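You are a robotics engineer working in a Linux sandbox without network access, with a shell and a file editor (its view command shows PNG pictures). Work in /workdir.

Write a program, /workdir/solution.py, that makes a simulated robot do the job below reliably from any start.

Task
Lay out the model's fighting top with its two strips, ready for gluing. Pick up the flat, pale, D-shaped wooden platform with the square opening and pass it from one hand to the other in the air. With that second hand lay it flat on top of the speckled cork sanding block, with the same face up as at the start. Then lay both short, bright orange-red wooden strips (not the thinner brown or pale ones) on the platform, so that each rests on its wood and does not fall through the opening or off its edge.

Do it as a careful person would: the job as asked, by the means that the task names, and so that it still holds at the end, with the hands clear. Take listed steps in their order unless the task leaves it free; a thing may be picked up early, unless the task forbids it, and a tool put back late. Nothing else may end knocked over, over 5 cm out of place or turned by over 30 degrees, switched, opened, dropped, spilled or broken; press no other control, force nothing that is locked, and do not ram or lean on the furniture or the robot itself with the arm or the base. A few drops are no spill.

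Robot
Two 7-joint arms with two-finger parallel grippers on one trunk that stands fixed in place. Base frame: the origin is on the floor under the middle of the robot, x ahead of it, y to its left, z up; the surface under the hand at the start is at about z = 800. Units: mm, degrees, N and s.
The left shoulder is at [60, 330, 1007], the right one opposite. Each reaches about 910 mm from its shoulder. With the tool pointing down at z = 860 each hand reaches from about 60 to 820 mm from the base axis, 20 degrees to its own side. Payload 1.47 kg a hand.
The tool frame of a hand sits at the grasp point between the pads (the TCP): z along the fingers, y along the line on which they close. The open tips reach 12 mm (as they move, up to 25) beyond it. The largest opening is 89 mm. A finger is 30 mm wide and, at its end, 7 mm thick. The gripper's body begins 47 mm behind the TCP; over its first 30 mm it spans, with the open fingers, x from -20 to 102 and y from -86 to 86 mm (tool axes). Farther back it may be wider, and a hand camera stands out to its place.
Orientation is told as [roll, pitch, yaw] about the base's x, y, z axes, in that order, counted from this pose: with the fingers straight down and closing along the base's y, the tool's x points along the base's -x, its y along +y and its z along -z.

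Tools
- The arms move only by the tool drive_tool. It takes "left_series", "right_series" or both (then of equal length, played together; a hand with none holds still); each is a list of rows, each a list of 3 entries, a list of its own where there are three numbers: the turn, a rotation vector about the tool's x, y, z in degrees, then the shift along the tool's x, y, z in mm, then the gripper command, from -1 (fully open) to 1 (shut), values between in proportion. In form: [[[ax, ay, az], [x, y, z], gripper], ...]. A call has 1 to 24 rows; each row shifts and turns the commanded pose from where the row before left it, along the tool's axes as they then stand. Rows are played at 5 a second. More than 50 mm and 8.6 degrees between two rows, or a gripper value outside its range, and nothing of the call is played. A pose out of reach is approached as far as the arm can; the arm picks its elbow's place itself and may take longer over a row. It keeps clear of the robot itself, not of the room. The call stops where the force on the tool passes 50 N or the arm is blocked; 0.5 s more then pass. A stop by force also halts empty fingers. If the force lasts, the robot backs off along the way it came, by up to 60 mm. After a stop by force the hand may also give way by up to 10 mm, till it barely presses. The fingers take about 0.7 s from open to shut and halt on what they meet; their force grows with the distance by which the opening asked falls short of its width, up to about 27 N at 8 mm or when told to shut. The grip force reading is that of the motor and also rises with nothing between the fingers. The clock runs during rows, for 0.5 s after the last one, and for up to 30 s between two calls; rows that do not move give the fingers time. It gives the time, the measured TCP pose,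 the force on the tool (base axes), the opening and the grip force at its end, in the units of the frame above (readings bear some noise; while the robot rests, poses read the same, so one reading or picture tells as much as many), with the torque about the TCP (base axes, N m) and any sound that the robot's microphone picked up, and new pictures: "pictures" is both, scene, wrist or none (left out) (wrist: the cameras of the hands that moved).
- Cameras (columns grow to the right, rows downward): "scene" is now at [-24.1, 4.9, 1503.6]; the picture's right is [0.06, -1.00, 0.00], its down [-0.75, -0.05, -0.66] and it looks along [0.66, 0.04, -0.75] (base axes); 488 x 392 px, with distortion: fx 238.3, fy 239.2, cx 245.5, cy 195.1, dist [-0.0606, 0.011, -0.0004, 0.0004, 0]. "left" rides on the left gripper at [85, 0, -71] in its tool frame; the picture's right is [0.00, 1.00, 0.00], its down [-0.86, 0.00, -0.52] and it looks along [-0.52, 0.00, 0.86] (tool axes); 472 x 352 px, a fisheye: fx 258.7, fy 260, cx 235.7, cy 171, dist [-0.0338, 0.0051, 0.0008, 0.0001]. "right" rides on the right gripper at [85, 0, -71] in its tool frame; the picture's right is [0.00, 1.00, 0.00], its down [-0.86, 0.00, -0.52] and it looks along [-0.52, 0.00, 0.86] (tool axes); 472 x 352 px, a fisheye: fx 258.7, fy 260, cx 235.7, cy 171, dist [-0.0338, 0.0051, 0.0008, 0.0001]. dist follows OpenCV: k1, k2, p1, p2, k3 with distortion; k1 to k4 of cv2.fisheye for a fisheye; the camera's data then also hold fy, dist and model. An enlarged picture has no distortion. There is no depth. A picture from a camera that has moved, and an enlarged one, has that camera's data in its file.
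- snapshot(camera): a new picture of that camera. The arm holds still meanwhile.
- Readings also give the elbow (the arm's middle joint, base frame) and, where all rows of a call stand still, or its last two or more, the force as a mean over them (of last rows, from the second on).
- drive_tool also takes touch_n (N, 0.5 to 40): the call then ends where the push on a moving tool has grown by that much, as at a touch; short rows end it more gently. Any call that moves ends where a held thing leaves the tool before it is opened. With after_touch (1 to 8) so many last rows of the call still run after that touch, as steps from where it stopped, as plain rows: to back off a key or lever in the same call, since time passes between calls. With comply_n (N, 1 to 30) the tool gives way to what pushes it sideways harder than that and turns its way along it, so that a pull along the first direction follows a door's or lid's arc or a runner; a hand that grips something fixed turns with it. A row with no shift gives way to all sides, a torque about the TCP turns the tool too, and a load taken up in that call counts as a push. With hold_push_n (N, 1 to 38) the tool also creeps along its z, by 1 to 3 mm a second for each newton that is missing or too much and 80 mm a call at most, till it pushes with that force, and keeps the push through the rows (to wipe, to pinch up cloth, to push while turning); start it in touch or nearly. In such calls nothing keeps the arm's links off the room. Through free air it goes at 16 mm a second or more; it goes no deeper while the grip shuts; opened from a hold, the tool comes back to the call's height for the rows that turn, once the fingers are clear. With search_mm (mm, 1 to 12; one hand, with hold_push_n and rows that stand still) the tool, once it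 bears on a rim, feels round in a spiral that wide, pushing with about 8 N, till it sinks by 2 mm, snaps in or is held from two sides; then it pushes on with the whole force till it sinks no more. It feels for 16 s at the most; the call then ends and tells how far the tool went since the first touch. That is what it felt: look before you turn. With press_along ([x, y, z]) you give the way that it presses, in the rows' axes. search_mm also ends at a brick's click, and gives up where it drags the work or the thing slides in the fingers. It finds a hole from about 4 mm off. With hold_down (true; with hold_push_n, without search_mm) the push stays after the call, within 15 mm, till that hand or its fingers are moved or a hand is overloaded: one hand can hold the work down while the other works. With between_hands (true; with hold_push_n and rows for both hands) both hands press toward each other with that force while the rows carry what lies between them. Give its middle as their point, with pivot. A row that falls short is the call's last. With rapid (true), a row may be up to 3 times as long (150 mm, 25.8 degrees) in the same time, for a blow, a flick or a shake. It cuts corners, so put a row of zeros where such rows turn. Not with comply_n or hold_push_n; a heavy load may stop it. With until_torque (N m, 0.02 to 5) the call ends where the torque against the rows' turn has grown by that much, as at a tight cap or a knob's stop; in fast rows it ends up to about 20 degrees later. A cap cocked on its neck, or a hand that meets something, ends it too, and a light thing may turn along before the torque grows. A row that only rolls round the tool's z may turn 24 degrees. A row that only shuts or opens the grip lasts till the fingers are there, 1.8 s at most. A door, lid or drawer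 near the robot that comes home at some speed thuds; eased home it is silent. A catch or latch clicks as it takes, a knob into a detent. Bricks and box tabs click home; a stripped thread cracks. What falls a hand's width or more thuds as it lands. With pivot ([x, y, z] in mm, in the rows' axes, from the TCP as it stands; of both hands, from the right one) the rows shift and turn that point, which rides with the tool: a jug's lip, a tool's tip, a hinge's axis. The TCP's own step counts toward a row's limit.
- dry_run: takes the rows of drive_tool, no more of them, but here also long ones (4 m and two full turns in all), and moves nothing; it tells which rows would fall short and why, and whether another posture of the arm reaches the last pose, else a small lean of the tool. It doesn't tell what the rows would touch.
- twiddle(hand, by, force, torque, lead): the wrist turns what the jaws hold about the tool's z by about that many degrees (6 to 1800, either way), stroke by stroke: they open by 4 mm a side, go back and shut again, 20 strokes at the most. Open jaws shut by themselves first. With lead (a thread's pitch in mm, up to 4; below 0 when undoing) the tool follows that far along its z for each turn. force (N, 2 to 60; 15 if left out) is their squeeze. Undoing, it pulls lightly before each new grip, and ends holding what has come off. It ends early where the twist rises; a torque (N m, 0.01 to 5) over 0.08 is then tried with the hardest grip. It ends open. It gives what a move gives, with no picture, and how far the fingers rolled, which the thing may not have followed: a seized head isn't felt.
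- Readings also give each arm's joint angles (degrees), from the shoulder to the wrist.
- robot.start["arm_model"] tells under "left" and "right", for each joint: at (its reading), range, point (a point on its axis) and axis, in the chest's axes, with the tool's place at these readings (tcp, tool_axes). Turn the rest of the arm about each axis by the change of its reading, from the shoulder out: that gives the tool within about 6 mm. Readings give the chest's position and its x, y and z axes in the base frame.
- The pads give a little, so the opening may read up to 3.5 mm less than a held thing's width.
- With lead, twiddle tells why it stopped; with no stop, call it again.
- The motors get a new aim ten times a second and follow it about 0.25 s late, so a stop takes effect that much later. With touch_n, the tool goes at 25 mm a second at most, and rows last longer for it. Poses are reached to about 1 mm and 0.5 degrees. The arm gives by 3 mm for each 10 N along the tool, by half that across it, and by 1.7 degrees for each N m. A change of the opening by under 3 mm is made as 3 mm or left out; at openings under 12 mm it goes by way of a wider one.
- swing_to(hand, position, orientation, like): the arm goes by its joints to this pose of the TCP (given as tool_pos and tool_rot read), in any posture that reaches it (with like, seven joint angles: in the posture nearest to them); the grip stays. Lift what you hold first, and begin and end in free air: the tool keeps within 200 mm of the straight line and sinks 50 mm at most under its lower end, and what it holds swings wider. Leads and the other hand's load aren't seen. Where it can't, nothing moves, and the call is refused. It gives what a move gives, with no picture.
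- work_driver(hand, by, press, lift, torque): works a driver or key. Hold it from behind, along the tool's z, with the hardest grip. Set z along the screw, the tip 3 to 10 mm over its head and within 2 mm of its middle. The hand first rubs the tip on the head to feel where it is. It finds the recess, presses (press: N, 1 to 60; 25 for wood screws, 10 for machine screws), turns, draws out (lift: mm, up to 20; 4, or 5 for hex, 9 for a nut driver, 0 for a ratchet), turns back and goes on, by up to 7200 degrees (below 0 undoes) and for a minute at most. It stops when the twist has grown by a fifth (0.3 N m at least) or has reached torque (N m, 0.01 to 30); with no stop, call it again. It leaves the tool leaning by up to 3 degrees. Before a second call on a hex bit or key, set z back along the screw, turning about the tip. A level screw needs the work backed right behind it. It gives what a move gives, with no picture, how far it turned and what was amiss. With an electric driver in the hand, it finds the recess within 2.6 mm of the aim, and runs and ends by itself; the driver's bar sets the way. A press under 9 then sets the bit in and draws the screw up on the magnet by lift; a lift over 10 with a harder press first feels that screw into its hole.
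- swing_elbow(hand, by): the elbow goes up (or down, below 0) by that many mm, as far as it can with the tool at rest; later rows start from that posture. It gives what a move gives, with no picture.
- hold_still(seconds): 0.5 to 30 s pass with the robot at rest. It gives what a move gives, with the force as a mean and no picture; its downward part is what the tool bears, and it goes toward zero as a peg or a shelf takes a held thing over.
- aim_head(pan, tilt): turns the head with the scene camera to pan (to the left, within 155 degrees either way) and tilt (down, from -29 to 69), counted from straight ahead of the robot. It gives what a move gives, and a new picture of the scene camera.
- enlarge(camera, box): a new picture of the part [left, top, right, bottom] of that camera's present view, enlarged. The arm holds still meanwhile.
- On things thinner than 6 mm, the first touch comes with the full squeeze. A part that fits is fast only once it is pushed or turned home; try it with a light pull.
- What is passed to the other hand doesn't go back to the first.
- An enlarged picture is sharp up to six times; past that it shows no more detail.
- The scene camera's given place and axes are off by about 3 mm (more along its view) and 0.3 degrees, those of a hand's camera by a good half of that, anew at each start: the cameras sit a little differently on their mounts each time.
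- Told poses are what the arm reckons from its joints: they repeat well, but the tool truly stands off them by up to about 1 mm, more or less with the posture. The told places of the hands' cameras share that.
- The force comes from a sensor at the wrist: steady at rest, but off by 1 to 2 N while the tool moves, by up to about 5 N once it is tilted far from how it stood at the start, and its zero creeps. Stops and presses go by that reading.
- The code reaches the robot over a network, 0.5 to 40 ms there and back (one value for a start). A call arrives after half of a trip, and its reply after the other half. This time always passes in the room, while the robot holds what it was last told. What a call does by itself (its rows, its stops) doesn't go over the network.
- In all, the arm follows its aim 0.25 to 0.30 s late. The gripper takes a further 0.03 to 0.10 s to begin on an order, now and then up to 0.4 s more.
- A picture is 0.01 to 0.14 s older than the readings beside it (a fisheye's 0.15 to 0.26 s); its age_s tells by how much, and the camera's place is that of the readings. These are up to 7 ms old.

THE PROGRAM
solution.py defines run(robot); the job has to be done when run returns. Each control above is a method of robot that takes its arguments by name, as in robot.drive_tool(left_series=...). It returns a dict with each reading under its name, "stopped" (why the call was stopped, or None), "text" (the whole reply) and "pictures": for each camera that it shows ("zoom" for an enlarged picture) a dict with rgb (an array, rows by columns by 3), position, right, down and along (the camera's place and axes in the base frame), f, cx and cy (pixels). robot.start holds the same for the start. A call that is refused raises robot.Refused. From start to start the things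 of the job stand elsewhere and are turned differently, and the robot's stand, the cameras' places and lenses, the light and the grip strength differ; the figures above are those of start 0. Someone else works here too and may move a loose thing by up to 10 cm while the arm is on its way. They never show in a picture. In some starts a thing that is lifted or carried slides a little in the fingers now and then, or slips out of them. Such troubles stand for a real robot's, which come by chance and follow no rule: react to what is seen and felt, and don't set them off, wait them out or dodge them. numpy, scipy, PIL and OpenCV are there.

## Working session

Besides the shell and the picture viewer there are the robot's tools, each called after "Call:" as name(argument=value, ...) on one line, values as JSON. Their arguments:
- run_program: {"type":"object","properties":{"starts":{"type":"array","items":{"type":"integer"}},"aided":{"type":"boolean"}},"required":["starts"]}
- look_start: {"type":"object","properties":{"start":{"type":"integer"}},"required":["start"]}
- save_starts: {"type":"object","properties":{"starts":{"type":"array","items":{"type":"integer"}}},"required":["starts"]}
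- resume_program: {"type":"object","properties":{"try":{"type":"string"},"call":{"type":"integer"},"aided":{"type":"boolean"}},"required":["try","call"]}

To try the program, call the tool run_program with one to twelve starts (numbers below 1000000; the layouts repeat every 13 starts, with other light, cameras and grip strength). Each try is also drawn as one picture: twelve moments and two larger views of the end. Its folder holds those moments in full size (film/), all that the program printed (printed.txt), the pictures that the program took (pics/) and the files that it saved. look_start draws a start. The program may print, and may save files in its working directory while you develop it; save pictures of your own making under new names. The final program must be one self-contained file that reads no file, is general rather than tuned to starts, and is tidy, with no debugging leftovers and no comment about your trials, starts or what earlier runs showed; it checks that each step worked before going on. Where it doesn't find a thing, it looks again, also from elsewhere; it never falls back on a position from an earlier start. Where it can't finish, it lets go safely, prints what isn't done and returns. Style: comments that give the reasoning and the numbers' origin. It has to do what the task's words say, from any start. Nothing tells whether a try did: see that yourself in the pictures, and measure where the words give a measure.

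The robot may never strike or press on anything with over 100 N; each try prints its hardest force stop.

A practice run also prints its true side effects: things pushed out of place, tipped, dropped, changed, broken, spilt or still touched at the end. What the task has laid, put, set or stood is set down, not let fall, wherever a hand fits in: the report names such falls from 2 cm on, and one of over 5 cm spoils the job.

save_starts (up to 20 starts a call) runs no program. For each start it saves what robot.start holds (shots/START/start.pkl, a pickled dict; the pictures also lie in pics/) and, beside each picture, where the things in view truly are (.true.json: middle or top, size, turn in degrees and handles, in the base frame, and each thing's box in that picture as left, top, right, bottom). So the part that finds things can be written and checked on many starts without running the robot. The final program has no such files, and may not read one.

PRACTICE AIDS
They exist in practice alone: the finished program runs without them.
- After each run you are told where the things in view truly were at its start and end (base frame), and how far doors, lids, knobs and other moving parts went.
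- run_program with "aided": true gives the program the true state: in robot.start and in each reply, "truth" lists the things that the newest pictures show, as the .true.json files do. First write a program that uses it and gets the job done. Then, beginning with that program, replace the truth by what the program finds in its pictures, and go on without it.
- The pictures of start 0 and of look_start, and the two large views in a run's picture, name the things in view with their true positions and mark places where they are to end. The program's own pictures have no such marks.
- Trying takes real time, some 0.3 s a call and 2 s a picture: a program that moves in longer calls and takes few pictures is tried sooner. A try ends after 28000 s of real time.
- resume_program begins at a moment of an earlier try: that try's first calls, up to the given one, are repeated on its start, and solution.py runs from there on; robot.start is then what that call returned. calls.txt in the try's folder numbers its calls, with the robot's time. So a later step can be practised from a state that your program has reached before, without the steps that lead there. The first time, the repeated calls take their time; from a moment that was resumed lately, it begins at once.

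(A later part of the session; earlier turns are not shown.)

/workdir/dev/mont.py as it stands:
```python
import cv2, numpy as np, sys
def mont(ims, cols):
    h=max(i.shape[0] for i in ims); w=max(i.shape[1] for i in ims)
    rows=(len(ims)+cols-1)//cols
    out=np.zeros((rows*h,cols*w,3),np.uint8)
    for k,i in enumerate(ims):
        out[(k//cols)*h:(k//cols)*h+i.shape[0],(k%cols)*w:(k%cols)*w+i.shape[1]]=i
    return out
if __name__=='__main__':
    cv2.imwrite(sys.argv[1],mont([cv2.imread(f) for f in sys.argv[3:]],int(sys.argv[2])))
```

View /tmp/m.png

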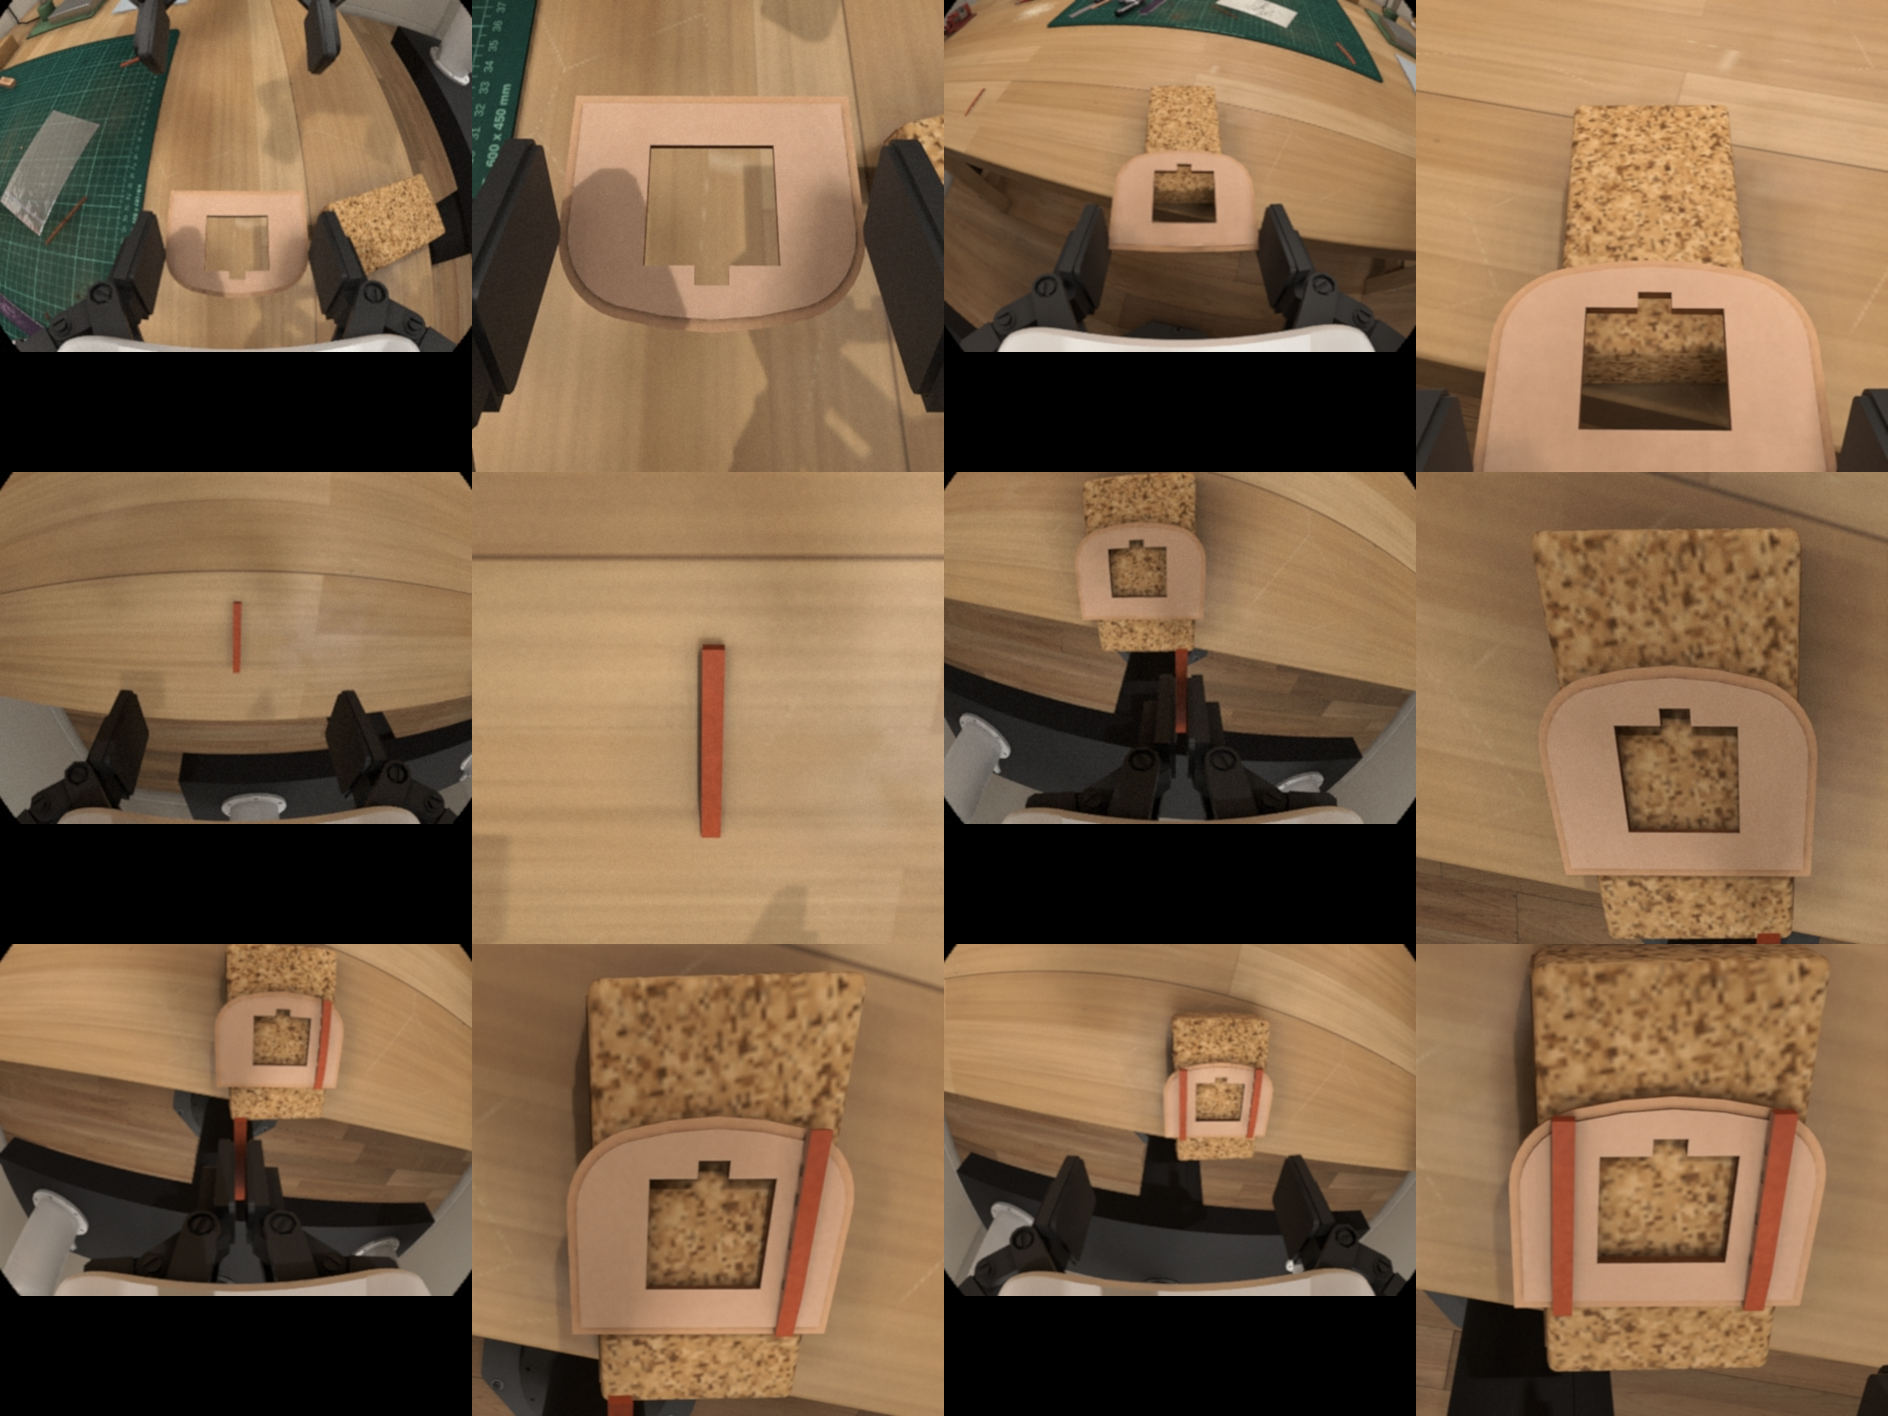

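```bash
cd /workdir; ls; wc -l dev/src/*.py; cat dev/src/a_base.py dev/src/b_arm.py
```

```text
dev
pics
runs
shots
solution.py
start0
   96 dev/src/a_base.py
  183 dev/src/b_arm.py
   62 dev/src/c_truth.py
  200 dev/src/c_vision.py
  272 dev/src/d_job.py
   35 dev/src/z_debug.py
  848 total
"""Lay out a model's fighting top on the cork block, with its two strips on it.

Units are mm, degrees and N; places are in the robot's base frame.
"""
import math
from dataclasses import dataclass, replace

import cv2
import numpy as np
from scipy.optimize import least_squares
from scipy.spatial.transform import Rotation

UP = np.array([0.0, 0.0, 1.0])
BENCH = 800.0
WIDE_OPEN = 89.0


class Trouble(Exception):
    """A step didn't work; looking again and repeating it may."""


class Unfinished(Exception):
    """The job can't be finished."""


def sin(degrees):
    return math.sin(math.radians(degrees))


def cos(degrees):
    return math.cos(math.radians(degrees))


def wrap(degrees, period=360.0):
    return (degrees + period / 2) % period - period / 2


def heading(degrees):
    return np.array([cos(degrees), sin(degrees), 0.0])


def bearing(vector):
    return math.degrees(math.atan2(vector[1], vector[0]))


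def apart(a, b):
    """Distance as seen from above."""
    return math.hypot(a[0] - b[0], a[1] - b[1])


def at_height(point, z):
    return np.array([point[0], point[1], z])


def turn_between(axes, other):
    return Rotation.from_matrix(axes.T @ other).as_rotvec(degrees=True)


@dataclass(frozen=True)
class Thing:
    """Something lying flat: the middle of its top face and the heading of its u axis."""
    kind: str
    point: np.ndarray
    yaw: float
    score: float = 0.0

    @property
    def axes(self):
        return np.column_stack([heading(self.yaw), heading(self.yaw + 90), UP])

    def local(self, point):
        return self.axes.T @ (point - self.point)


@dataclass(frozen=True)
class Stance:
    """A tool pose whose fingers close level. They lean by `lean` from straight down
    toward the heading `yaw`, with the hand's camera on the upper side."""
    point: np.ndarray
    yaw: float
    lean: float

    @property
    def axes(self):
        x = cos(self.lean) * heading(self.yaw) + sin(self.lean) * UP
        z = sin(self.lean) * heading(self.yaw) - cos(self.lean) * UP
        return np.column_stack([x, np.cross(z, x), z])

    def shifted(self, shift):
        return replace(self, point=self.point + shift)


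def toe(opening):
    """The fingers' lowest corner, in tool axes. The fingers swing on 55 mm links, so
    their tips stand 12 mm beyond the TCP when open and 25 mm when nearly shut."""
    return np.array([-15.0, 0.0, math.sqrt(55 ** 2 - (opening / 2 - 9) ** 2) - 29.7])


class Rig:
    """The robot, with its latest readings."""

    def __init__(self, robot):
        self.robot = robot
        self.now = dict(robot.start)

    def call(self, name, **arguments):
        try:
            reply = getattr(self.robot, name)(**arguments)
        except self.robot.Refused as refusal:
            raise Trouble(f"{name} was refused: {refusal}") from refusal
        self.now.update(reply)
        return reply


class Arm:
    TRAVEL = BENCH + 95
    STEP, TURN = 42.0, 7.5

    def __init__(self, rig, side):
        self.rig, self.side = rig, side
        self.outward = 1 if side == "left" else -1
        self.shoulder = np.array(rig.now["chest position"]) + [60, 330 * self.outward, 0]
        self.asked = WIDE_OPEN
        self.hold = None

    def read(self, name):
        return np.array(self.rig.now[f"{self.side}_{name}"], float)

    def pose(self):
        turned = Rotation.from_euler("xyz", self.read("tool_rot"), degrees=True)
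        return self.read("tool_pos"), turned.as_matrix() @ np.diag([-1.0, 1.0, -1.0])

    def stance(self):
        point, axes = self.pose()
        radial = bearing(point - self.shoulder)
        yaw = radial + wrap(bearing(axes[:, 1]) + 90 - radial)
        return Stance(point, yaw, math.degrees(math.atan2(axes[2, 0], -axes[2, 2])))

    def twist(self, stance):
        return wrap(stance.yaw - bearing(stance.point - self.shoulder))

    def stretch(self, stance):
        x, y, z = stance.axes.T @ (self.shoulder - stance.point)
        return math.hypot(math.hypot(x, y) - 76, z + 247)

    def strain(self, stance):
        stretch = self.stretch(stance)
        if stretch > 644:
            return math.inf
        return (max(0, stretch - 560) / 40) ** 2 + (max(0, 260 - stretch) / 40) ** 2 \
            + (max(0, abs(self.twist(stance)) - 60) / 30) ** 2

    def around(self, direction, radius, z):
        return at_height(self.shoulder + radius * heading(direction), z)

    def poses(self, stances, step, turn):
        here, poses = self.stance(), []
        for there in stances:
            yaw = bearing(there.point - self.shoulder) + self.twist(there)
            count = math.ceil(max(np.linalg.norm(there.point - here.point) / step,
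                                  math.hypot(yaw - here.yaw, there.lean - here.lean) / turn, 1))
            for part in np.arange(1, count + 1) / count:
                poses.append(Stance(here.point + part * (there.point - here.point),
                                    here.yaw + part * (yaw - here.yaw),
                                    here.lean + part * (there.lean - here.lean)))
            here = poses[-1]
        return poses

    def rows(self, poses):
        (point, axes), rows = self.pose(), []
        for pose in poses:
            rows.append([turn_between(axes, pose.axes).tolist(),
                         (axes.T @ (pose.point - point)).tolist(), self.command()])
            point, axes = pose.point, pose.axes
        return rows

    def command(self):
        return 1 - 2 * self.asked / WIDE_OPEN

    def play(self, rows, rest=2, **options):
        rows = rows + [[[0, 0, 0], [0, 0, 0], self.command()]] * rest
        return self.rig.call("drive_tool", **{f"{self.side}_series": rows}, **options)["stopped"]

    def can(self, stances):
        poses = self.poses(stances, 250, 35)
        if len(poses) > 24:
            return False
        reply = self.rig.call("dry_run", **{f"{self.side}_series": self.rows(poses)})
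        return "every row is in reach" in reply["text"]

    def follow(self, stances, step=STEP, **options):
        poses = self.poses(stances, step, self.TURN)
        for first in range(0, len(poses), 22):
            part = poses[first:first + 22]
            stopped = self.play(self.rows(part), **options)
            if stopped and "left the tool" in stopped and not self.hold:
                return self.follow(stances, step, **options)
            self.check_hold()
            point, axes = self.pose()
            if stopped or np.linalg.norm(point - part[-1].point) > 4 \
                    or np.linalg.norm(turn_between(axes, part[-1].axes)) > 1:
                raise Trouble(f"the {self.side} hand didn't arrive ({stopped or 'out of reach'})")

    def check_hold(self):
        if self.hold and not self.hold.fits(self.read("width")):
            kind, self.hold = self.hold.kind, None
            raise Trouble(f"the {kind} left the {self.side} hand")

    def routes(self, goal):
        here = self.stance()
        if apart(here.point, goal.point) < 20 and abs(wrap(goal.yaw - here.yaw)) < 15:
            yield [goal]
        start, end = (replace(s, point=at_height(s.point, max(s.point[2], self.TRAVEL)))
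                      for s in (here, goal))
        yield [start, end, goal]
        middle = (start.point + end.point) / 2
        radius = np.clip(apart(middle, self.shoulder), 400, 520)
        easy = self.around(bearing(middle - self.shoulder), radius, middle[2])
        yield [start, replace(start, point=easy), replace(end, point=easy), end, goal]
        if not self.hold:
            easy = at_height(easy, max(easy[2], BENCH + 200))
            yield [start, Stance(easy, start.yaw, 0), Stance(easy, end.yaw, 0), end, goal]

    def route(self, goal, *then):
        return next((route for route in self.routes(goal) if self.can(route + list(then))), None)

    def go(self, goal):
        route = self.route(goal)
        if route is None:
            raise Trouble(f"the {self.side} hand finds no way")
        self.follow(route)

    def set_jaws(self, opening):
        if opening != self.asked:
            self.asked = opening
            self.play([], rest=1)

    def swing(self, goal):
        here = self.stance()
        if here.point[2] < BENCH + 170:
            radial = here.point - self.shoulder
            clear = self.around(bearing(radial), np.clip(apart(radial, (0, 0)) - 60, 300, 640), BENCH + 190)
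            self.follow([here.shifted(UP * max(0, self.TRAVEL - here.point[2])), replace(here, point=clear)])
        radial = bearing(goal.point - self.shoulder)
        like = [-self.outward * radial, -45, 0, 135, 0, 65, self.outward * self.twist(goal)]
        angles = Rotation.from_matrix(goal.axes @ np.diag([-1, 1, -1])).as_euler("xyz", degrees=True)
        stopped = self.rig.call("swing_to", hand=self.side, position=goal.point.tolist(),
                                orientation=angles.tolist(), like=like)["stopped"]
        if stopped:
            raise Trouble(f"the {self.side} hand didn't arrive ({stopped})")

    def park(self):
        direction = 70 * self.outward
        goal = Stance(self.around(direction, 400, BENCH + 290), direction, 20)
        if np.linalg.norm(self.pose()[0] - goal.point) > 10:
            try:
                self.swing(goal)
            except Trouble as t:
                print('SWING FAILED', t)
                self.go(goal)

    def lower(self, goal, margin=6.0):
        """Down to `goal` till something bears. Returns how far above `goal` that was."""
        self.follow([goal.shifted(UP * margin)], step=10, touch_n=6)
        height = margin
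        for _ in range(3):
            poses = self.poses([goal.shifted(-UP * margin)], 1.2, self.TURN)
            stopped = self.play(self.rows(poses[:24]), rest=0, touch_n=2)
            self.play([])
            self.check_hold()
            if not stopped:
                raise Trouble(f"the {self.side} hand felt nothing under it")
            before, height = height, self.pose()[0][2] - goal.point[2]
            if height < 1 or before - height < 0.5:
                break
        return height

    def rise(self, by):
        self.follow([self.stance().shifted(UP * by)], step=20)
```

```bash
cd /workdir; cat dev/src/c_vision.py; cat dev/off.py; cat /tmp/t.py
```

```text
THICK = {"platform": 3.0, "strip": 3.0, "block": 30.0}


def trace(corners, spacing=2.0):
    """Points along an anticlockwise polygon, each with its outward normal: rows of u, v, nu, nv."""
    corners, rows = np.array(corners, float), []
    for a, b in zip(corners, np.roll(corners, -1, axis=0)):
        length = np.linalg.norm(b - a)
        count = max(1, round(length / spacing))
        normal = np.array([b[1] - a[1], a[0] - b[0]]) / length
        rows += [[*(a + (b - a) * (k + 0.5) / count), *normal] for k in range(count)]
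    return np.array(rows)


def mirrored(half):
    return half + [(u, -v) for u, v in reversed(half) if v]


PLATFORM_EDGE = mirrored([(28.3, 36.85), (-6, 36.85), (-13.8, 35.5), (-18.7, 33), (-21.5, 30),
                          (-25.1, 25), (-27.2, 14), (-28.3, 0)])
PLATFORM_HOLE = mirrored([(14.1, 15.6), (-14.3, 15.6), (-14.3, 3.75), (-18.3, 3.75)])
BLOCK_EDGE = mirrored([(55, 31), (-55, 31)])


def platform_outline():
    edge = trace(PLATFORM_EDGE, 3)
    deck = edge - 2.5 * np.column_stack([edge[:, 2:], 0 * edge[:, 2:]])
    deck = deck[(deck[:, 0] < 26) & (abs(deck[:, 1]) < 34.5)]
    hole = trace(PLATFORM_HOLE, 1.5) * [1, 1, -1, -1]
    return np.vstack([np.column_stack([part, np.full(len(part), wall)])
                      for part, wall in ((edge, 3), (deck, 0), (hole, 3))])


OUTLINE = {"platform": platform_outline(),
           "block": np.column_stack([trace(BLOCK_EDGE), np.full(len(trace(BLOCK_EDGE)), 30)])}


def blur(image, sigma):
    return cv2.GaussianBlur(image, (0, 0), sigma)


def lookup(image, pixels):
    """Interpolated values at an array (rows by columns by 2) of pixel places; 0 outside."""
    return cv2.remap(image, pixels.astype(np.float32), None, cv2.INTER_LINEAR)


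def best_fit(score, spread):
    """Cross-entropy search for the parameters, near zero, that maximise `score`."""
    dice = np.random.default_rng(0)
    best, spread = np.zeros(len(spread)), np.array(spread, float)
    for _ in range(20):
        trials = best + spread * dice.standard_normal((300, len(best)))
        elite = trials[np.argsort(-score(trials))[:24]]
        best, spread = elite.mean(axis=0), 0.4 * spread + 0.7 * elite.std(axis=0)
    return best, float(score(best[None])[0])


class View:
    def __init__(self, picture, shift=0.0):
        self.lens = picture
        self.rgb = np.asarray(picture["rgb"], np.float32)
        self.eye = np.array(picture["position"], float) + shift
        self.axes = np.column_stack([picture[name] for name in ("right", "down", "along")])
        self.shown = np.ones(self.rgb.shape[:2], np.float32)

    def project(self, points):
        x, y, z = np.moveaxis((points - self.eye) @ self.axes, -1, 0)
        lens, radius = self.lens, np.hypot(x, y) + 1e-9
        slope = radius / np.maximum(z, 1e-3)
        if lens.get("model") == "fisheye":
            slope = np.arctan2(radius, z)
            slope = slope * np.polyval([*lens["dist"][::-1], 1], slope ** 2)
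        elif "dist" in lens:
            k1, k2, _, _, k3 = lens["dist"]
            slope = slope * np.polyval([k3, k2, k1, 1], np.minimum(slope, 2) ** 2)
        return np.stack([lens["cx"] + lens["f"] * slope * x / radius,
                         lens["cy"] + lens.get("fy", lens["f"]) * slope * y / radius], axis=-1)

    def hide(self, points):
        hull = cv2.convexHull(self.project(points).clip(-2000, 2000).astype(np.int32))
        cv2.fillConvexPoly(self.shown, hull, 0)


class Plan:
    """A view redrawn as a map of the level plane through `centre`, at `mm` per cell."""

    def __init__(self, view, centre, radius, mm):
        self.view, self.centre, self.mm = view, centre, mm
        self.middle = round(radius / mm)
        steps = np.arange(-self.middle, self.middle + 1) * mm
        x, y = np.meshgrid(steps, steps)
        pixels = view.project(centre + np.stack([x, y, 0 * x], axis=-1))
        self.rgb = lookup(view.rgb, pixels)
        self.shown = (lookup(view.shown, pixels) > 0.99).astype(np.float32)

    def place(self, column, row):
        return self.centre + (np.array([column, row, self.middle]) - self.middle) * self.mm

    def cells(self, points):
        eye = self.view.eye
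        flat = eye + (points - eye) * (self.centre[2] - eye[2]) / (points[..., 2:] - eye[2])
        return (flat - self.centre)[..., :2] / self.mm + self.middle

    def tints(self, sigma=0.8):
        red, green, blue = np.moveaxis(np.log(blur(self.rgb, sigma) + 4), -1, 0)
        return red - green, blue - green, green

    def paleness(self):
        red, blue, _ = self.tints()
        return blue + np.minimum(red, 0)

    def speckle(self):
        red, _, light = self.tints(0.7 / self.mm)
        dx, dy = (np.gradient(light, self.mm, axis=axis) for axis in (1, 0))
        xx, yy, xy = (blur(product, 2 / self.mm) for product in (dx * dx, dy * dy, dx * dy))
        least = np.sqrt(np.maximum((xx + yy) / 2 - np.hypot((xx - yy) / 2, xy), 0))
        warm = blur(red, 2 / self.mm) > 0.12
        return (np.clip((least - 0.006) / 0.012, 0, 1) * warm).astype(np.float32)


class Matcher:
    def __init__(self, kind, plan):
        self.kind, self.plan = kind, plan
        if kind == "platform":
            self.feature, sigma, step = plan.paleness(), max(1.0, 0.4 / plan.mm), 0.04
        else:
            self.feature, sigma, step = plan.speckle(), 2.5 / plan.mm, 0.5
        smooth = blur(self.feature, sigma)
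        slope = -np.dstack([np.gradient(smooth, axis=axis) for axis in (1, 0)]) * sigma * 2.5 / step
        size = 2 * round(1.5 * sigma + 1) + 1
        self.shown = cv2.erode(plan.shown, np.ones((size, size)))
        self.edges = (slope * (self.shown / np.sqrt(1 + (slope ** 2).sum(axis=2)))[..., None]).astype(np.float32)

    def search(self, count=2):
        outline, mm = OUTLINE[self.kind], self.plan.mm
        half = math.ceil(np.hypot(outline[:, 0], outline[:, 1]).max() / mm) + 1
        edges = cv2.copyMakeBorder(self.edges, half, half, half, half, cv2.BORDER_CONSTANT)
        best = np.full(self.shown.shape, -1, np.float32)
        yaws = np.zeros_like(best)
        for yaw in range(0, 360 if self.kind == "platform" else 180, 5):
            turn = np.array([[cos(yaw), sin(yaw)], [-sin(yaw), cos(yaw)]])
            columns, rows = np.round(outline[:, :2] @ turn / mm + half).astype(int).T
            stencil = np.zeros((2 * half + 1, 2 * half + 1, 2), np.float32)
            np.add.at(stencil, (rows, columns), outline[:, 2:4] @ turn / len(outline))
            score = cv2.matchTemplate(edges, stencil, cv2.TM_CCORR)
            yaws[score > best] = yaw
            best = np.maximum(best, score)
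        things = []
        for _ in range(count):
            _, score, _, (column, row) = cv2.minMaxLoc(best)
            things.append(Thing(self.kind, self.plan.place(column, row), float(yaws[row, column]), score))
            cv2.circle(best, (column, row), half // 2, -1, -1)
        return things

    def support(self, points, axes):
        """How well outlines with these middles (n by 3) and axes (n by 3 by 3) lie on edges."""
        outline = OUTLINE[self.kind]
        places = points[:, None] + outline[:, :2] @ axes[:, :, :2].transpose(0, 2, 1)
        normals = outline[:, 2:4] @ axes[:, :, :2].transpose(0, 2, 1)
        facing = ((self.plan.view.eye - places) * normals).sum(axis=2) > 0
        cells = self.plan.cells(places - (facing * outline[:, 4])[..., None] * axes[:, None, :, 2])
        hits = (lookup(self.edges, cells) * normals[..., :2]).sum(axis=2).mean(axis=1)
        return hits, lookup(self.shown, cells).mean(axis=1)

    def fit(self, thing, spread):
        """Returns the shift along and the turn about the thing's own axes, and their score."""
        def poses(changes):
            turns = Rotation.from_rotvec(changes[:, 3:], degrees=True).as_matrix()
            return thing.point + changes[:, :3] @ thing.axes.T, thing.axes @ turns

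        change, hits = best_fit(lambda changes: self.support(*poses(changes))[0], spread)
        shown = self.support(*poses(change[None]))[1][0]
        return change, hits / max(shown, 0.4), shown

    def refine(self, thing, spread):
        change, score, shown = self.fit(thing, spread)
        self.last_shown = shown
        return Thing(self.kind, thing.point + thing.axes @ change[:3], thing.yaw + change[5], score)


def strips_in(plan, debug=None):
    red, _, _ = plan.tints()
    mask = ((red > 0.52) & (plan.shown > 0)).astype(np.uint8)
    count, labels, stats, _ = cv2.connectedComponentsWithStats(mask)
    strips = []
    for label in range(1, count):
        if not 80 < stats[label, cv2.CC_STAT_AREA] * plan.mm ** 2 < 700:
            continue
        rows, columns = np.nonzero(labels == label)
        cells = np.column_stack([columns, rows])
        spreads, axes = np.linalg.eigh(np.cov(cells.T))
        width, length = np.sqrt(12 * np.maximum(spreads, 0)) * plan.mm
        redness = np.percentile(red[rows, columns], 70)
        if debug is not None and length > 25:
            debug.append((plan.place(*cells.mean(axis=0)), length, width, redness, np.median(plan.rgb[rows, columns], axis=0)))
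        if 46 < length < 62 and 3 < width < 10 and redness > 0.6:
            strips.append(Thing("strip", plan.place(*cells.mean(axis=0)), bearing(axes[:, 1]), redness))
    return strips
import pickle,glob,sys,numpy as np,cv2,time
sys.path.insert(0,'/workdir/dev')
from mont import mont
src=''.join(open('/workdir/dev/src/'+f).read() for f in ('a_base.py','c_vision.py'))
exec(src)
np.set_printoptions(precision=1,suppress=True,linewidth=200)
NAMES={'platform':'fighting top','block':'sanding block','strip':'notched trestletree'}
def log(run):
    out=[]
    with open(run+'/log.pkl','rb') as f:
        while True:
            try: out.append(pickle.load(f))
            except EOFError: return out
def truths(e,kind): return [Thing(kind,np.array(t['centre'],float)+UP*(t['size'][2]/2-(0.5 if kind!='block' else 0)),t['yaw']) for t in e['truth'] if t['name']==NAMES[kind]]
def centre_of(v,z=803):
    H,W=v.rgb.shape[:2]; L=v.lens; d=v.axes@[(W/2-L['cx'])/L['f'],(H/2-L['cy'])/L['f'],1]
    return v.eye+d*(z-v.eye[2])/d[2]
def g8(a,lo,hi): return cv2.cvtColor((np.clip((a-lo)/(hi-lo),0,1)*255).astype(np.uint8),cv2.COLOR_GRAY2BGR)
def bgr(p): return p.rgb[:,:,::-1].clip(0,255).astype(np.uint8).copy()
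from off import *
ims=[]
for run in sorted(glob.glob('runs/014*')):
    for e in log(run):
        if e['name']=='enlarge' and e['args']['camera']=='scene':
            v=View(e['pic']); c=centre_of(v); t0=time.time()
            line=f"{run[9:]} {e['n']} "
            for kind,z in (('platform',805),('block',830)):
                p=Plan(v,at_height(c,z),260,1.2); m=Matcher(kind,p); T=truths(e,kind)
                for t in m.search():
                    r=m.refine(t,[2,2,0,0,0,3] if kind=='platform' else [7,7,0,0,0,5])
                    d=apart(r.point,T[0].point) if T else 999
                    line+=f"| {kind[0]} {t.score:.2f} {r.score:.2f} {m.last_shown:.1f} "+(f"TRUE {d:.0f} {wrap(r.yaw-T[0].yaw,360 if kind=='platform' else 180):.0f} " if d<25 else '')
                if e['n'] in (5,7) and run[-1] in '49': ims+= [g8(m.feature,-.8,0) if kind=='platform' else g8(m.feature,0,1)]+([bgr(p)] if kind=='block' else [])
            dbg=[]; S=strips_in(Plan(v,at_height(c,803),260,0.8),dbg)
            print(line,f'{time.time()-t0:.1f}s')
            for d in dbg: print('      ',min([round(apart(d[0],t.point)) for t in truths(e,'strip')]+[999]),d[0],np.round(d[1:3],1),round(float(d[3]),2),d[4])
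cv2.imwrite('/tmp/m.png',mont(ims,3))
```

```bash
cd /workdir; cat dev/src/d_job.py dev/src/c_truth.py dev/src/z_debug.py
```

```text
@dataclass(frozen=True)
class Grip:
    kind: str
    turn: float
    lean: float
    offset: np.ndarray
    width: float
    opening: float
    ask: float
    cost: float = 0.0

    def stance(self, point, yaw):
        stance = Stance(point, yaw + self.turn, self.lean)
        return stance.shifted(-stance.axes @ self.offset)

    def fits(self, reading):
        return abs(reading - self.width) < 3


def make_grip(kind, turn, lean, ahead, width, opening, ask, depth=0.0, cost=0.0):
    level = Stance(np.zeros(3), 0, lean).axes.T
    offset = toe(width) + level @ [ahead, 0, THICK + depth]
    return Grip(kind, turn, lean, offset, width, opening, ask, cost)


def patch_middle(lean):
    return min(15.0, (cos(lean) ** 2 - sin(lean) ** 2) / max(sin(lean) * cos(lean), 1e-3))


PASS_LEAN = 58.0
THICK = 3.0


def passing_grips():
    return [make_grip("platform", 0, PASS_LEAN, 7.0, 73.7, 84, 69),
            make_grip("platform", 180, PASS_LEAN, 23.5, 73.7, 84, 69, cost=0.5)]


def carrying_grips():
    grips = []
    for lean in (20, 32, 45, 55):
        ahead = patch_middle(lean)
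        grips += [make_grip("platform", turn, lean, ahead - 5 * cos(turn), 73.7, 84, 69,
                            cost=lean / 30) for turn in (0, 180)]
        grips += [make_grip("platform", turn, lean, ahead, 56.6, 66, 52, cost=1 + lean / 30)
                  for turn in (90, -90)]
    return grips


def taking_grip(given):
    level = Stance(np.zeros(3), 0, given.lean).axes
    giver_ahead = (level @ (given.offset - toe(given.width)))[0]
    if given.turn == 0:
        ahead, most = max(26.0, 32.5 - giver_ahead), 30.0
    else:
        ahead, most = max(9.5, 32.5 - giver_ahead), 15.0
    if ahead > most:
        return None
    return make_grip("platform", 180 - given.turn, 60, ahead, 73.7, 85, 69, depth=7)


def strip_grips():
    grips = [make_grip("strip", turn, lean, patch_middle(lean), 5, 20, 0, cost=lean / 25)
             for turn in (0, 180) for lean in (0, 15, 30, 45)]
    grips += [make_grip("strip", turn + skew, 45, 0, 5, 20 + abs(skew) / 4, 0,
                        cost=2 + abs(skew) / 8)
              for turn in (0, 180) for skew in (-55, -45, -30, -15, 15, 30, 45, 55)]
    return grips


class Job:
    HOVER = 55.0
    PASS_HEIGHT = BENCH + 75
    SEAT = 23.5

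    def __init__(self, robot):
        self.rig = Rig(robot)
        self.arms = [Arm(self.rig, side) for side in ("left", "right")]
        self.eyes = Eyes(self.rig, self.arms)
        self.taker = None
        self.platform = self.block = None
        self.strips = []

    def other(self, arm):
        return self.arms[arm is self.arms[0]]

    def approach(self, options):
        """options: (cost, arm, hover stance, later stances, payload)"""
        options = sorted((o for o in options if o[0] < math.inf), key=lambda o: o[0])
        for cost, arm, hover, then, payload in options[:12]:
            if not self.other(arm).hold:
                self.other(arm).park()
            route = arm.route(hover, *then)
            if route:
                arm.follow(route)
                return arm, payload
        raise Trouble("no hand finds a way there")

    def pick(self, thing, choices):
        for _ in range(4):
            options = []
            for cost, arm, grip in choices(thing):
                stance = grip.stance(thing.point, thing.yaw)
                options.append((cost + grip.cost + arm.strain(stance), arm,
                                stance.shifted(UP * self.HOVER), [stance], grip))
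            arm, grip = self.approach(options)
            arm.set_jaws(WIDE_OPEN)
            expected, thing = thing, self.eyes.measure(arm, thing)
            if apart(thing.point, expected.point) < 18 and abs(wrap(thing.yaw - expected.yaw)) < 12:
                break
        else:
            raise Trouble(f"the {thing.kind} isn't seen twice in one place")
        stance = grip.stance(thing.point, thing.yaw)
        swing = (toe(grip.width) - toe(grip.opening))[2] * cos(grip.lean)
        arm.asked = grip.opening
        arm.follow([stance.shifted(UP * 30)], step=10)
        height = arm.lower(stance.shifted(-UP * swing))
        arm.follow([stance.shifted(UP * (height + 0.3))])
        arm.set_jaws(grip.ask)
        if not grip.fits(arm.read("width")):
            arm.set_jaws(grip.opening)
            arm.rise(self.HOVER)
            raise Trouble(f"the {arm.side} hand missed the {thing.kind}")
        arm.hold = replace(grip, turn=180 * round(grip.turn / 180)) if thing.kind == "strip" else grip
        arm.rise(self.HOVER)
        return arm

    def set_down(self, arm, point, yaw, opening):
        stance = arm.hold.stance(point, yaw)
        arm.follow([stance.shifted(UP * 25)], step=15)
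        height = arm.lower(stance, margin=9)
        arm.hold = None
        arm.set_jaws(opening)
        arm.rise(self.HOVER)
        arm.set_jaws(WIDE_OPEN)
        return height

    def block_yaws(self):
        return [(self.block.yaw + turn, cost) for turn, cost in
                ((0, 0), (180, 0), (90, 6), (270, 6), (45, 9), (135, 9), (225, 9), (315, 9))]

    def laying_strain(self, arm, grip):
        point = self.block.point + UP * THICK
        return min(cost + arm.strain(grip.stance(point, yaw)) for yaw, cost in self.block_yaws())

    def fetch(self, arm):
        options = []
        for point in self.eyes.free_spots([self.block] + self.strips):
            radial = bearing(point - arm.shoulder)
            for yaw in radial + np.arange(0, 360, 30):
                stance = arm.hold.stance(point + UP * THICK, yaw)
                again = min(g.cost + arm.strain(g.stance(point, yaw)) for g in passing_grips())
                cost = arm.strain(stance) + 2 * again + apart(point, arm.pose()[0]) / 100 \
                    + abs(wrap(stance.yaw - arm.stance().yaw)) / 90
                options.append((cost, arm, stance.shifted(UP * self.HOVER), [stance], (point, yaw)))
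        _, (point, yaw) = self.approach(options)
        self.platform = Thing("platform", point + UP * THICK, yaw)
        self.set_down(arm, self.platform.point, yaw, arm.hold.opening)

    def pass_platform(self):
        def choices(platform):
            for arm in self.arms:
                lay = self.laying_strain(self.other(arm), taking_grip(passing_grips()[0]))
                yield from ((lay, arm, grip) for grip in passing_grips())
                yield from ((lay + 12, arm, grip) for grip in carrying_grips())

        giver = self.pick(self.platform, choices)
        if giver.hold.lean != PASS_LEAN:
            self.fetch(giver)
            return
        taker = self.other(giver)
        grip = taking_grip(giver.hold)
        options = []
        for point in self.eyes.free_spots([self.block] + self.strips):
            point = at_height(point, self.PASS_HEIGHT)
            for across in range(-30, 31, 15):
                yaw = -90 * giver.outward + across - giver.hold.turn
                stance = giver.hold.stance(point, yaw)
                cost = giver.strain(stance) + taker.strain(grip.stance(point, yaw)) \
                    + (apart(point, self.platform.point) + apart(point, self.block.point)) / 150
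                options.append((cost, giver, stance, [], (point, yaw)))
        _, (point, yaw) = self.approach(options)
        self.platform = Thing("platform", at_height(point, BENCH + THICK), yaw)
        back = lambda stance, by: stance.shifted(-by * stance.axes[:, 2])
        taker.asked = grip.opening
        taker.go(back(grip.stance(point, yaw), 70))
        giver.hold = self.eyes.measure_hold(giver)
        giver.follow([giver.hold.stance(point, yaw)])
        grip = taking_grip(giver.hold)
        stance = grip.stance(point, yaw)
        taker.follow([back(stance, 40)], step=20)
        taker.follow([stance], step=5, touch_n=5)
        taker.set_jaws(grip.ask)
        if not grip.fits(taker.read("width")):
            raise Trouble("the second hand missed the platform")
        taker.hold, giver.hold, self.taker = grip, None, taker
        giver.set_jaws(WIDE_OPEN)
        giver.follow([back(giver.stance(), 70)], step=15)
        giver.park()

    def lay_platform(self):
        arm = self.taker
        for _ in range(4):
            options = []
            for yaw, cost in self.block_yaws():
                stance = arm.hold.stance(self.block.point + UP * THICK, yaw)
                hover = stance.shifted(UP * 45 - 50 * heading(stance.yaw))
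                options.append((cost + arm.strain(stance) + arm.strain(hover), arm, hover,
                                [stance.shifted(UP * 25), stance], yaw - self.block.yaw))
            _, turn = self.approach(options)
            expected, self.block = self.block, self.eyes.measure(arm, self.block)
            if apart(self.block.point, expected.point) < 25 and abs(wrap(self.block.yaw - expected.yaw)) < 15:
                break
        arm.hold = self.eyes.measure_hold(arm)
        self.platform = Thing("platform", self.block.point + UP * THICK, self.block.yaw + turn)
        self.set_down(arm, self.platform.point, self.platform.yaw, 86)
        self.platform = self.eyes.measure(arm, self.platform)

    def seat(self, side):
        return self.platform.point + self.platform.axes @ [1.5, side * self.SEAT, THICK]

    def lay_strip(self, strip, side):
        def choices(_):
            for arm in self.arms:
                for grip in strip_grips():
                    held = replace(grip, turn=0)
                    lay = min(arm.strain(held.stance(self.seat(side), self.platform.yaw + turn))
                              for turn in (0, 180))
                    yield lay, arm, grip

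        arm = self.pick(strip, choices)
        self.eyes.held_strip(arm)
        for _ in range(4):
            options = []
            for turn in (0, 180):
                stance = arm.hold.stance(self.seat(side), self.platform.yaw + turn)
                hover = stance.shifted(UP * 45 - 30 * heading(stance.yaw))
                options.append((arm.strain(stance) + abs(arm.twist(stance) - arm.twist(arm.stance())) / 180,
                                arm, hover, [stance.shifted(UP * 25), stance], turn))
            _, turn = self.approach(options)
            expected, self.platform = self.platform, self.eyes.measure(arm, self.platform)
            if apart(self.platform.point, expected.point) < 25 and abs(wrap(self.platform.yaw - expected.yaw)) < 15:
                break
        self.set_down(arm, self.seat(side), self.platform.yaw + turn, 14)
        self.platform = self.eyes.measure(arm, self.platform)

    def do(self):
        for arm in self.arms:
            arm.park()
        self.platform, self.block, self.strips = self.eyes.survey()
        def again(f):
            for _ in range(3):
                try:
                    return f()
                except Trouble as t:
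                    print('TROUBLE', t)
                    for arm in self.arms:
                        self.eyes.snap(arm.side)
        for _ in range(2):
            if not self.taker:
                again(self.pass_platform)
        again(self.lay_platform)
        for strip, side in zip(self.strips, (1, -1)):
            again(lambda: self.lay_strip(strip, side))
        for arm in self.arms:
            arm.park()


def run(robot):
    Job(robot).do()

NAMES={'platform':'fighting top','block':'sanding block','strip':'notched trestletree'}
def project(c,P):
    d=P-c['position']; x=d@c['right']; y=d@c['down']; z=d@c['along']
    m=c.get('model')
    if m=='fisheye':
        r=np.hypot(x,y)+1e-9; t=np.arctan2(r,z); k=c['dist']; t2=t*t
        s=t*(1+t2*(k[0]+t2*(k[1]+t2*(k[2]+t2*k[3]))))/r; x,y=x*s,y*s
    else:
        x,y=x/z,y/z
        if m=='radial':
            k=c['dist']; r2=x*x+y*y; s=1+r2*(k[0]+r2*(k[1]+r2*k[4])); x,y=x*s,y*s
    return np.stack([x*c['f']+c['cx'],y*c.get('fy',c['f'])+c['cy']],-1)
class Eyes:
    def __init__(s,rig,arms): s.rig=rig; s.arms=arms; s.seen=list(rig.now['truth'])
    def snap(s,cam):
        r=s.rig.call('snapshot',camera=cam); s.seen+=r['truth']; return r['pictures'][cam]
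    def zoom(s,cam,c,p,rad):
        px=project(c,np.array([p+rad*heading(a) for a in range(0,360,45)]))
        H,W=c['rgb'].shape[:2]; lo=np.clip(px.min(0),0,[W,H]); hi=np.clip(px.max(0),0,[W,H])
        if (hi-lo).min()>10:
            r=s.rig.call('enlarge',camera=cam,box=[int(v) for v in (*lo,*hi)]); s.seen+=r['truth']
    def things(s,kind,L):
        out=[]
        for t in L[::-1]:
            if t['name']==NAMES[kind]:
                th=Thing(kind,np.array(t['centre'],float)+UP*t['size'][2]/2,t['yaw'])
                if all(apart(th.point,o.point)>20 for o in out): out.append(th)
        return out
    def survey(s):
        c=s.snap('scene'); pan=s.rig.now['head pan, tilt'][0]; s.turned=pan>22
        d=45 if s.turned else 0
        for a,b in ((450,0),(780,0),(450,330),(780,-330),(450,-330),(780,330)):
            s.zoom('scene',c,a*heading(d)+b*heading(d+90)+UP*800,230)
        for arm in s.arms: s.snap(arm.side)
        dprint('survey',[(t.point,t.yaw) for t in s.things('strip',s.seen)])
        return s.things('platform',s.seen)[0],s.things('block',s.seen)[0],s.things('strip',s.seen)
    def measure(s,arm,thing):
        c=s.snap(arm.side); L=s.things(thing.kind,s.rig.now['truth'])
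        if not L: raise Trouble('not seen')
        t=min(L,key=lambda t:apart(t.point,thing.point))
        s.zoom(arm.side,c,t.point,80 if t.kind=='block' else 55)
        if t.kind!='platform': t=replace(t,yaw=thing.yaw+wrap(t.yaw-thing.yaw,180))
        dprint('  measure',t.kind,t.point,t.yaw)
        return t
    def measure_hold(s,arm):
        c=s.snap(arm.side); t=s.things('platform',s.rig.now['truth'])[0]; p,R=arm.pose()
        tl=[x for x in s.rig.now['truth'] if x['name']=='fighting top'][0]
        s.zoom(arm.side,c,t.point,50)
        off=R.T@(t.point-p); dprint('  hold',arm.hold.offset.round(1),off.round(1),tl['tilt'],wrap(arm.stance().yaw-t.yaw))
        return arm.hold
    def held_strip(s,arm):
        c=s.snap(arm.side); p,R=arm.pose(); s.zoom(arm.side,c,p+R@arm.hold.offset,45)
    def free_spots(s,avoid):
        out=[]
        for x in range(300,800,40):
            for y in range(-300,600,40):
                p=np.array([x,y,800.]); depth=(x+y)/2**.5 if s.turned else x
                if depth<450: continue
                if any(apart(p,t['centre'])<110 for t in s.seen if t['name']!='fighting top'): continue
                out.append(p)
        return out

import builtins
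_dbg=open('debug.txt','w',buffering=1)
def dprint(*a): builtins.print(*a,file=_dbg)
def print(*a): builtins.print(*a); dprint('PRINT',*a)
np.set_printoptions(precision=1,suppress=True,linewidth=200)
_call=Rig.call; _TAG=['']
def _logged(self,name,**k):
    r=_call(self,name,**k); self.n=getattr(self,'n',0)+1
    if name=='drive_tool':
        h='left' if 'left_series' in k else 'right'
        dprint(self.n,f"t{r['t']:.0f}",h[0],len(k[h+'_series']),'p',np.array(r[h+'_tool_pos']),'r',np.array(r[h+'_tool_rot']).round(),'q',np.array(r[h+'_joint angles']).astype(int),'ez',int(r[h+'_elbow'][2]),'w',r[h+'_width'],'F',np.array(r[h+'_contact_force']),('' if not r['stopped'] else 'TOUCH' if 'changed by' in r['stopped'] else r['stopped'][:110]))
    elif name=='dry_run':
        if 'every row is in reach' not in r['text']: dprint(self.n,'DRY',r['text'][:170].replace('\n',' '))
    elif name in('snapshot','enlarge'): dprint(self.n,name,k)
    elif name=='swing_to':
        h=k['hand']; dprint(self.n,f"t{r['t']:.0f}",'SWING',h,'p',np.array(r[h+'_tool_pos']),'q',np.array(r[h+'_joint angles']).astype(int),'ez',int(r[h+'_elbow'][2]),r['stopped'])
    else: dprint(self.n,name,k,r['stopped'])
    if r.get('pictures') and 'truth' in r:
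        import pickle
        with open('log.pkl','ab') as f: pickle.dump(dict(n=self.n,name=name,args=k,pic=list(r['pictures'].values())[0],truth=r['truth'],now={a:b for a,b in self.now.items() if a not in('pictures','truth','text','arm_model')},tag=_TAG[-1]),f)
    return r
Rig.call=_logged
def _trace(cls,name):
    f=getattr(cls,name)
    def g(self,*a,**k):
        dprint('>>',name,*[x.side if isinstance(x,Arm) else (x.kind,x.point,round(x.yaw,1)) if isinstance(x,Thing) else '' if callable(x) or isinstance(x,list) else x for x in a])
        _TAG.append(name)
        try: r=f(self,*a,**k)
        finally: _TAG.pop()
        if name in('approach','lower'): dprint('<<',name,r if name=='lower' else (r[0].side,r[1]))
        return r
    setattr(cls,name,g)
for _n in ('pick','fetch','pass_platform','lay_platform','lay_strip','set_down','approach'): _trace(Job,_n)
_trace(Arm,'lower')
```

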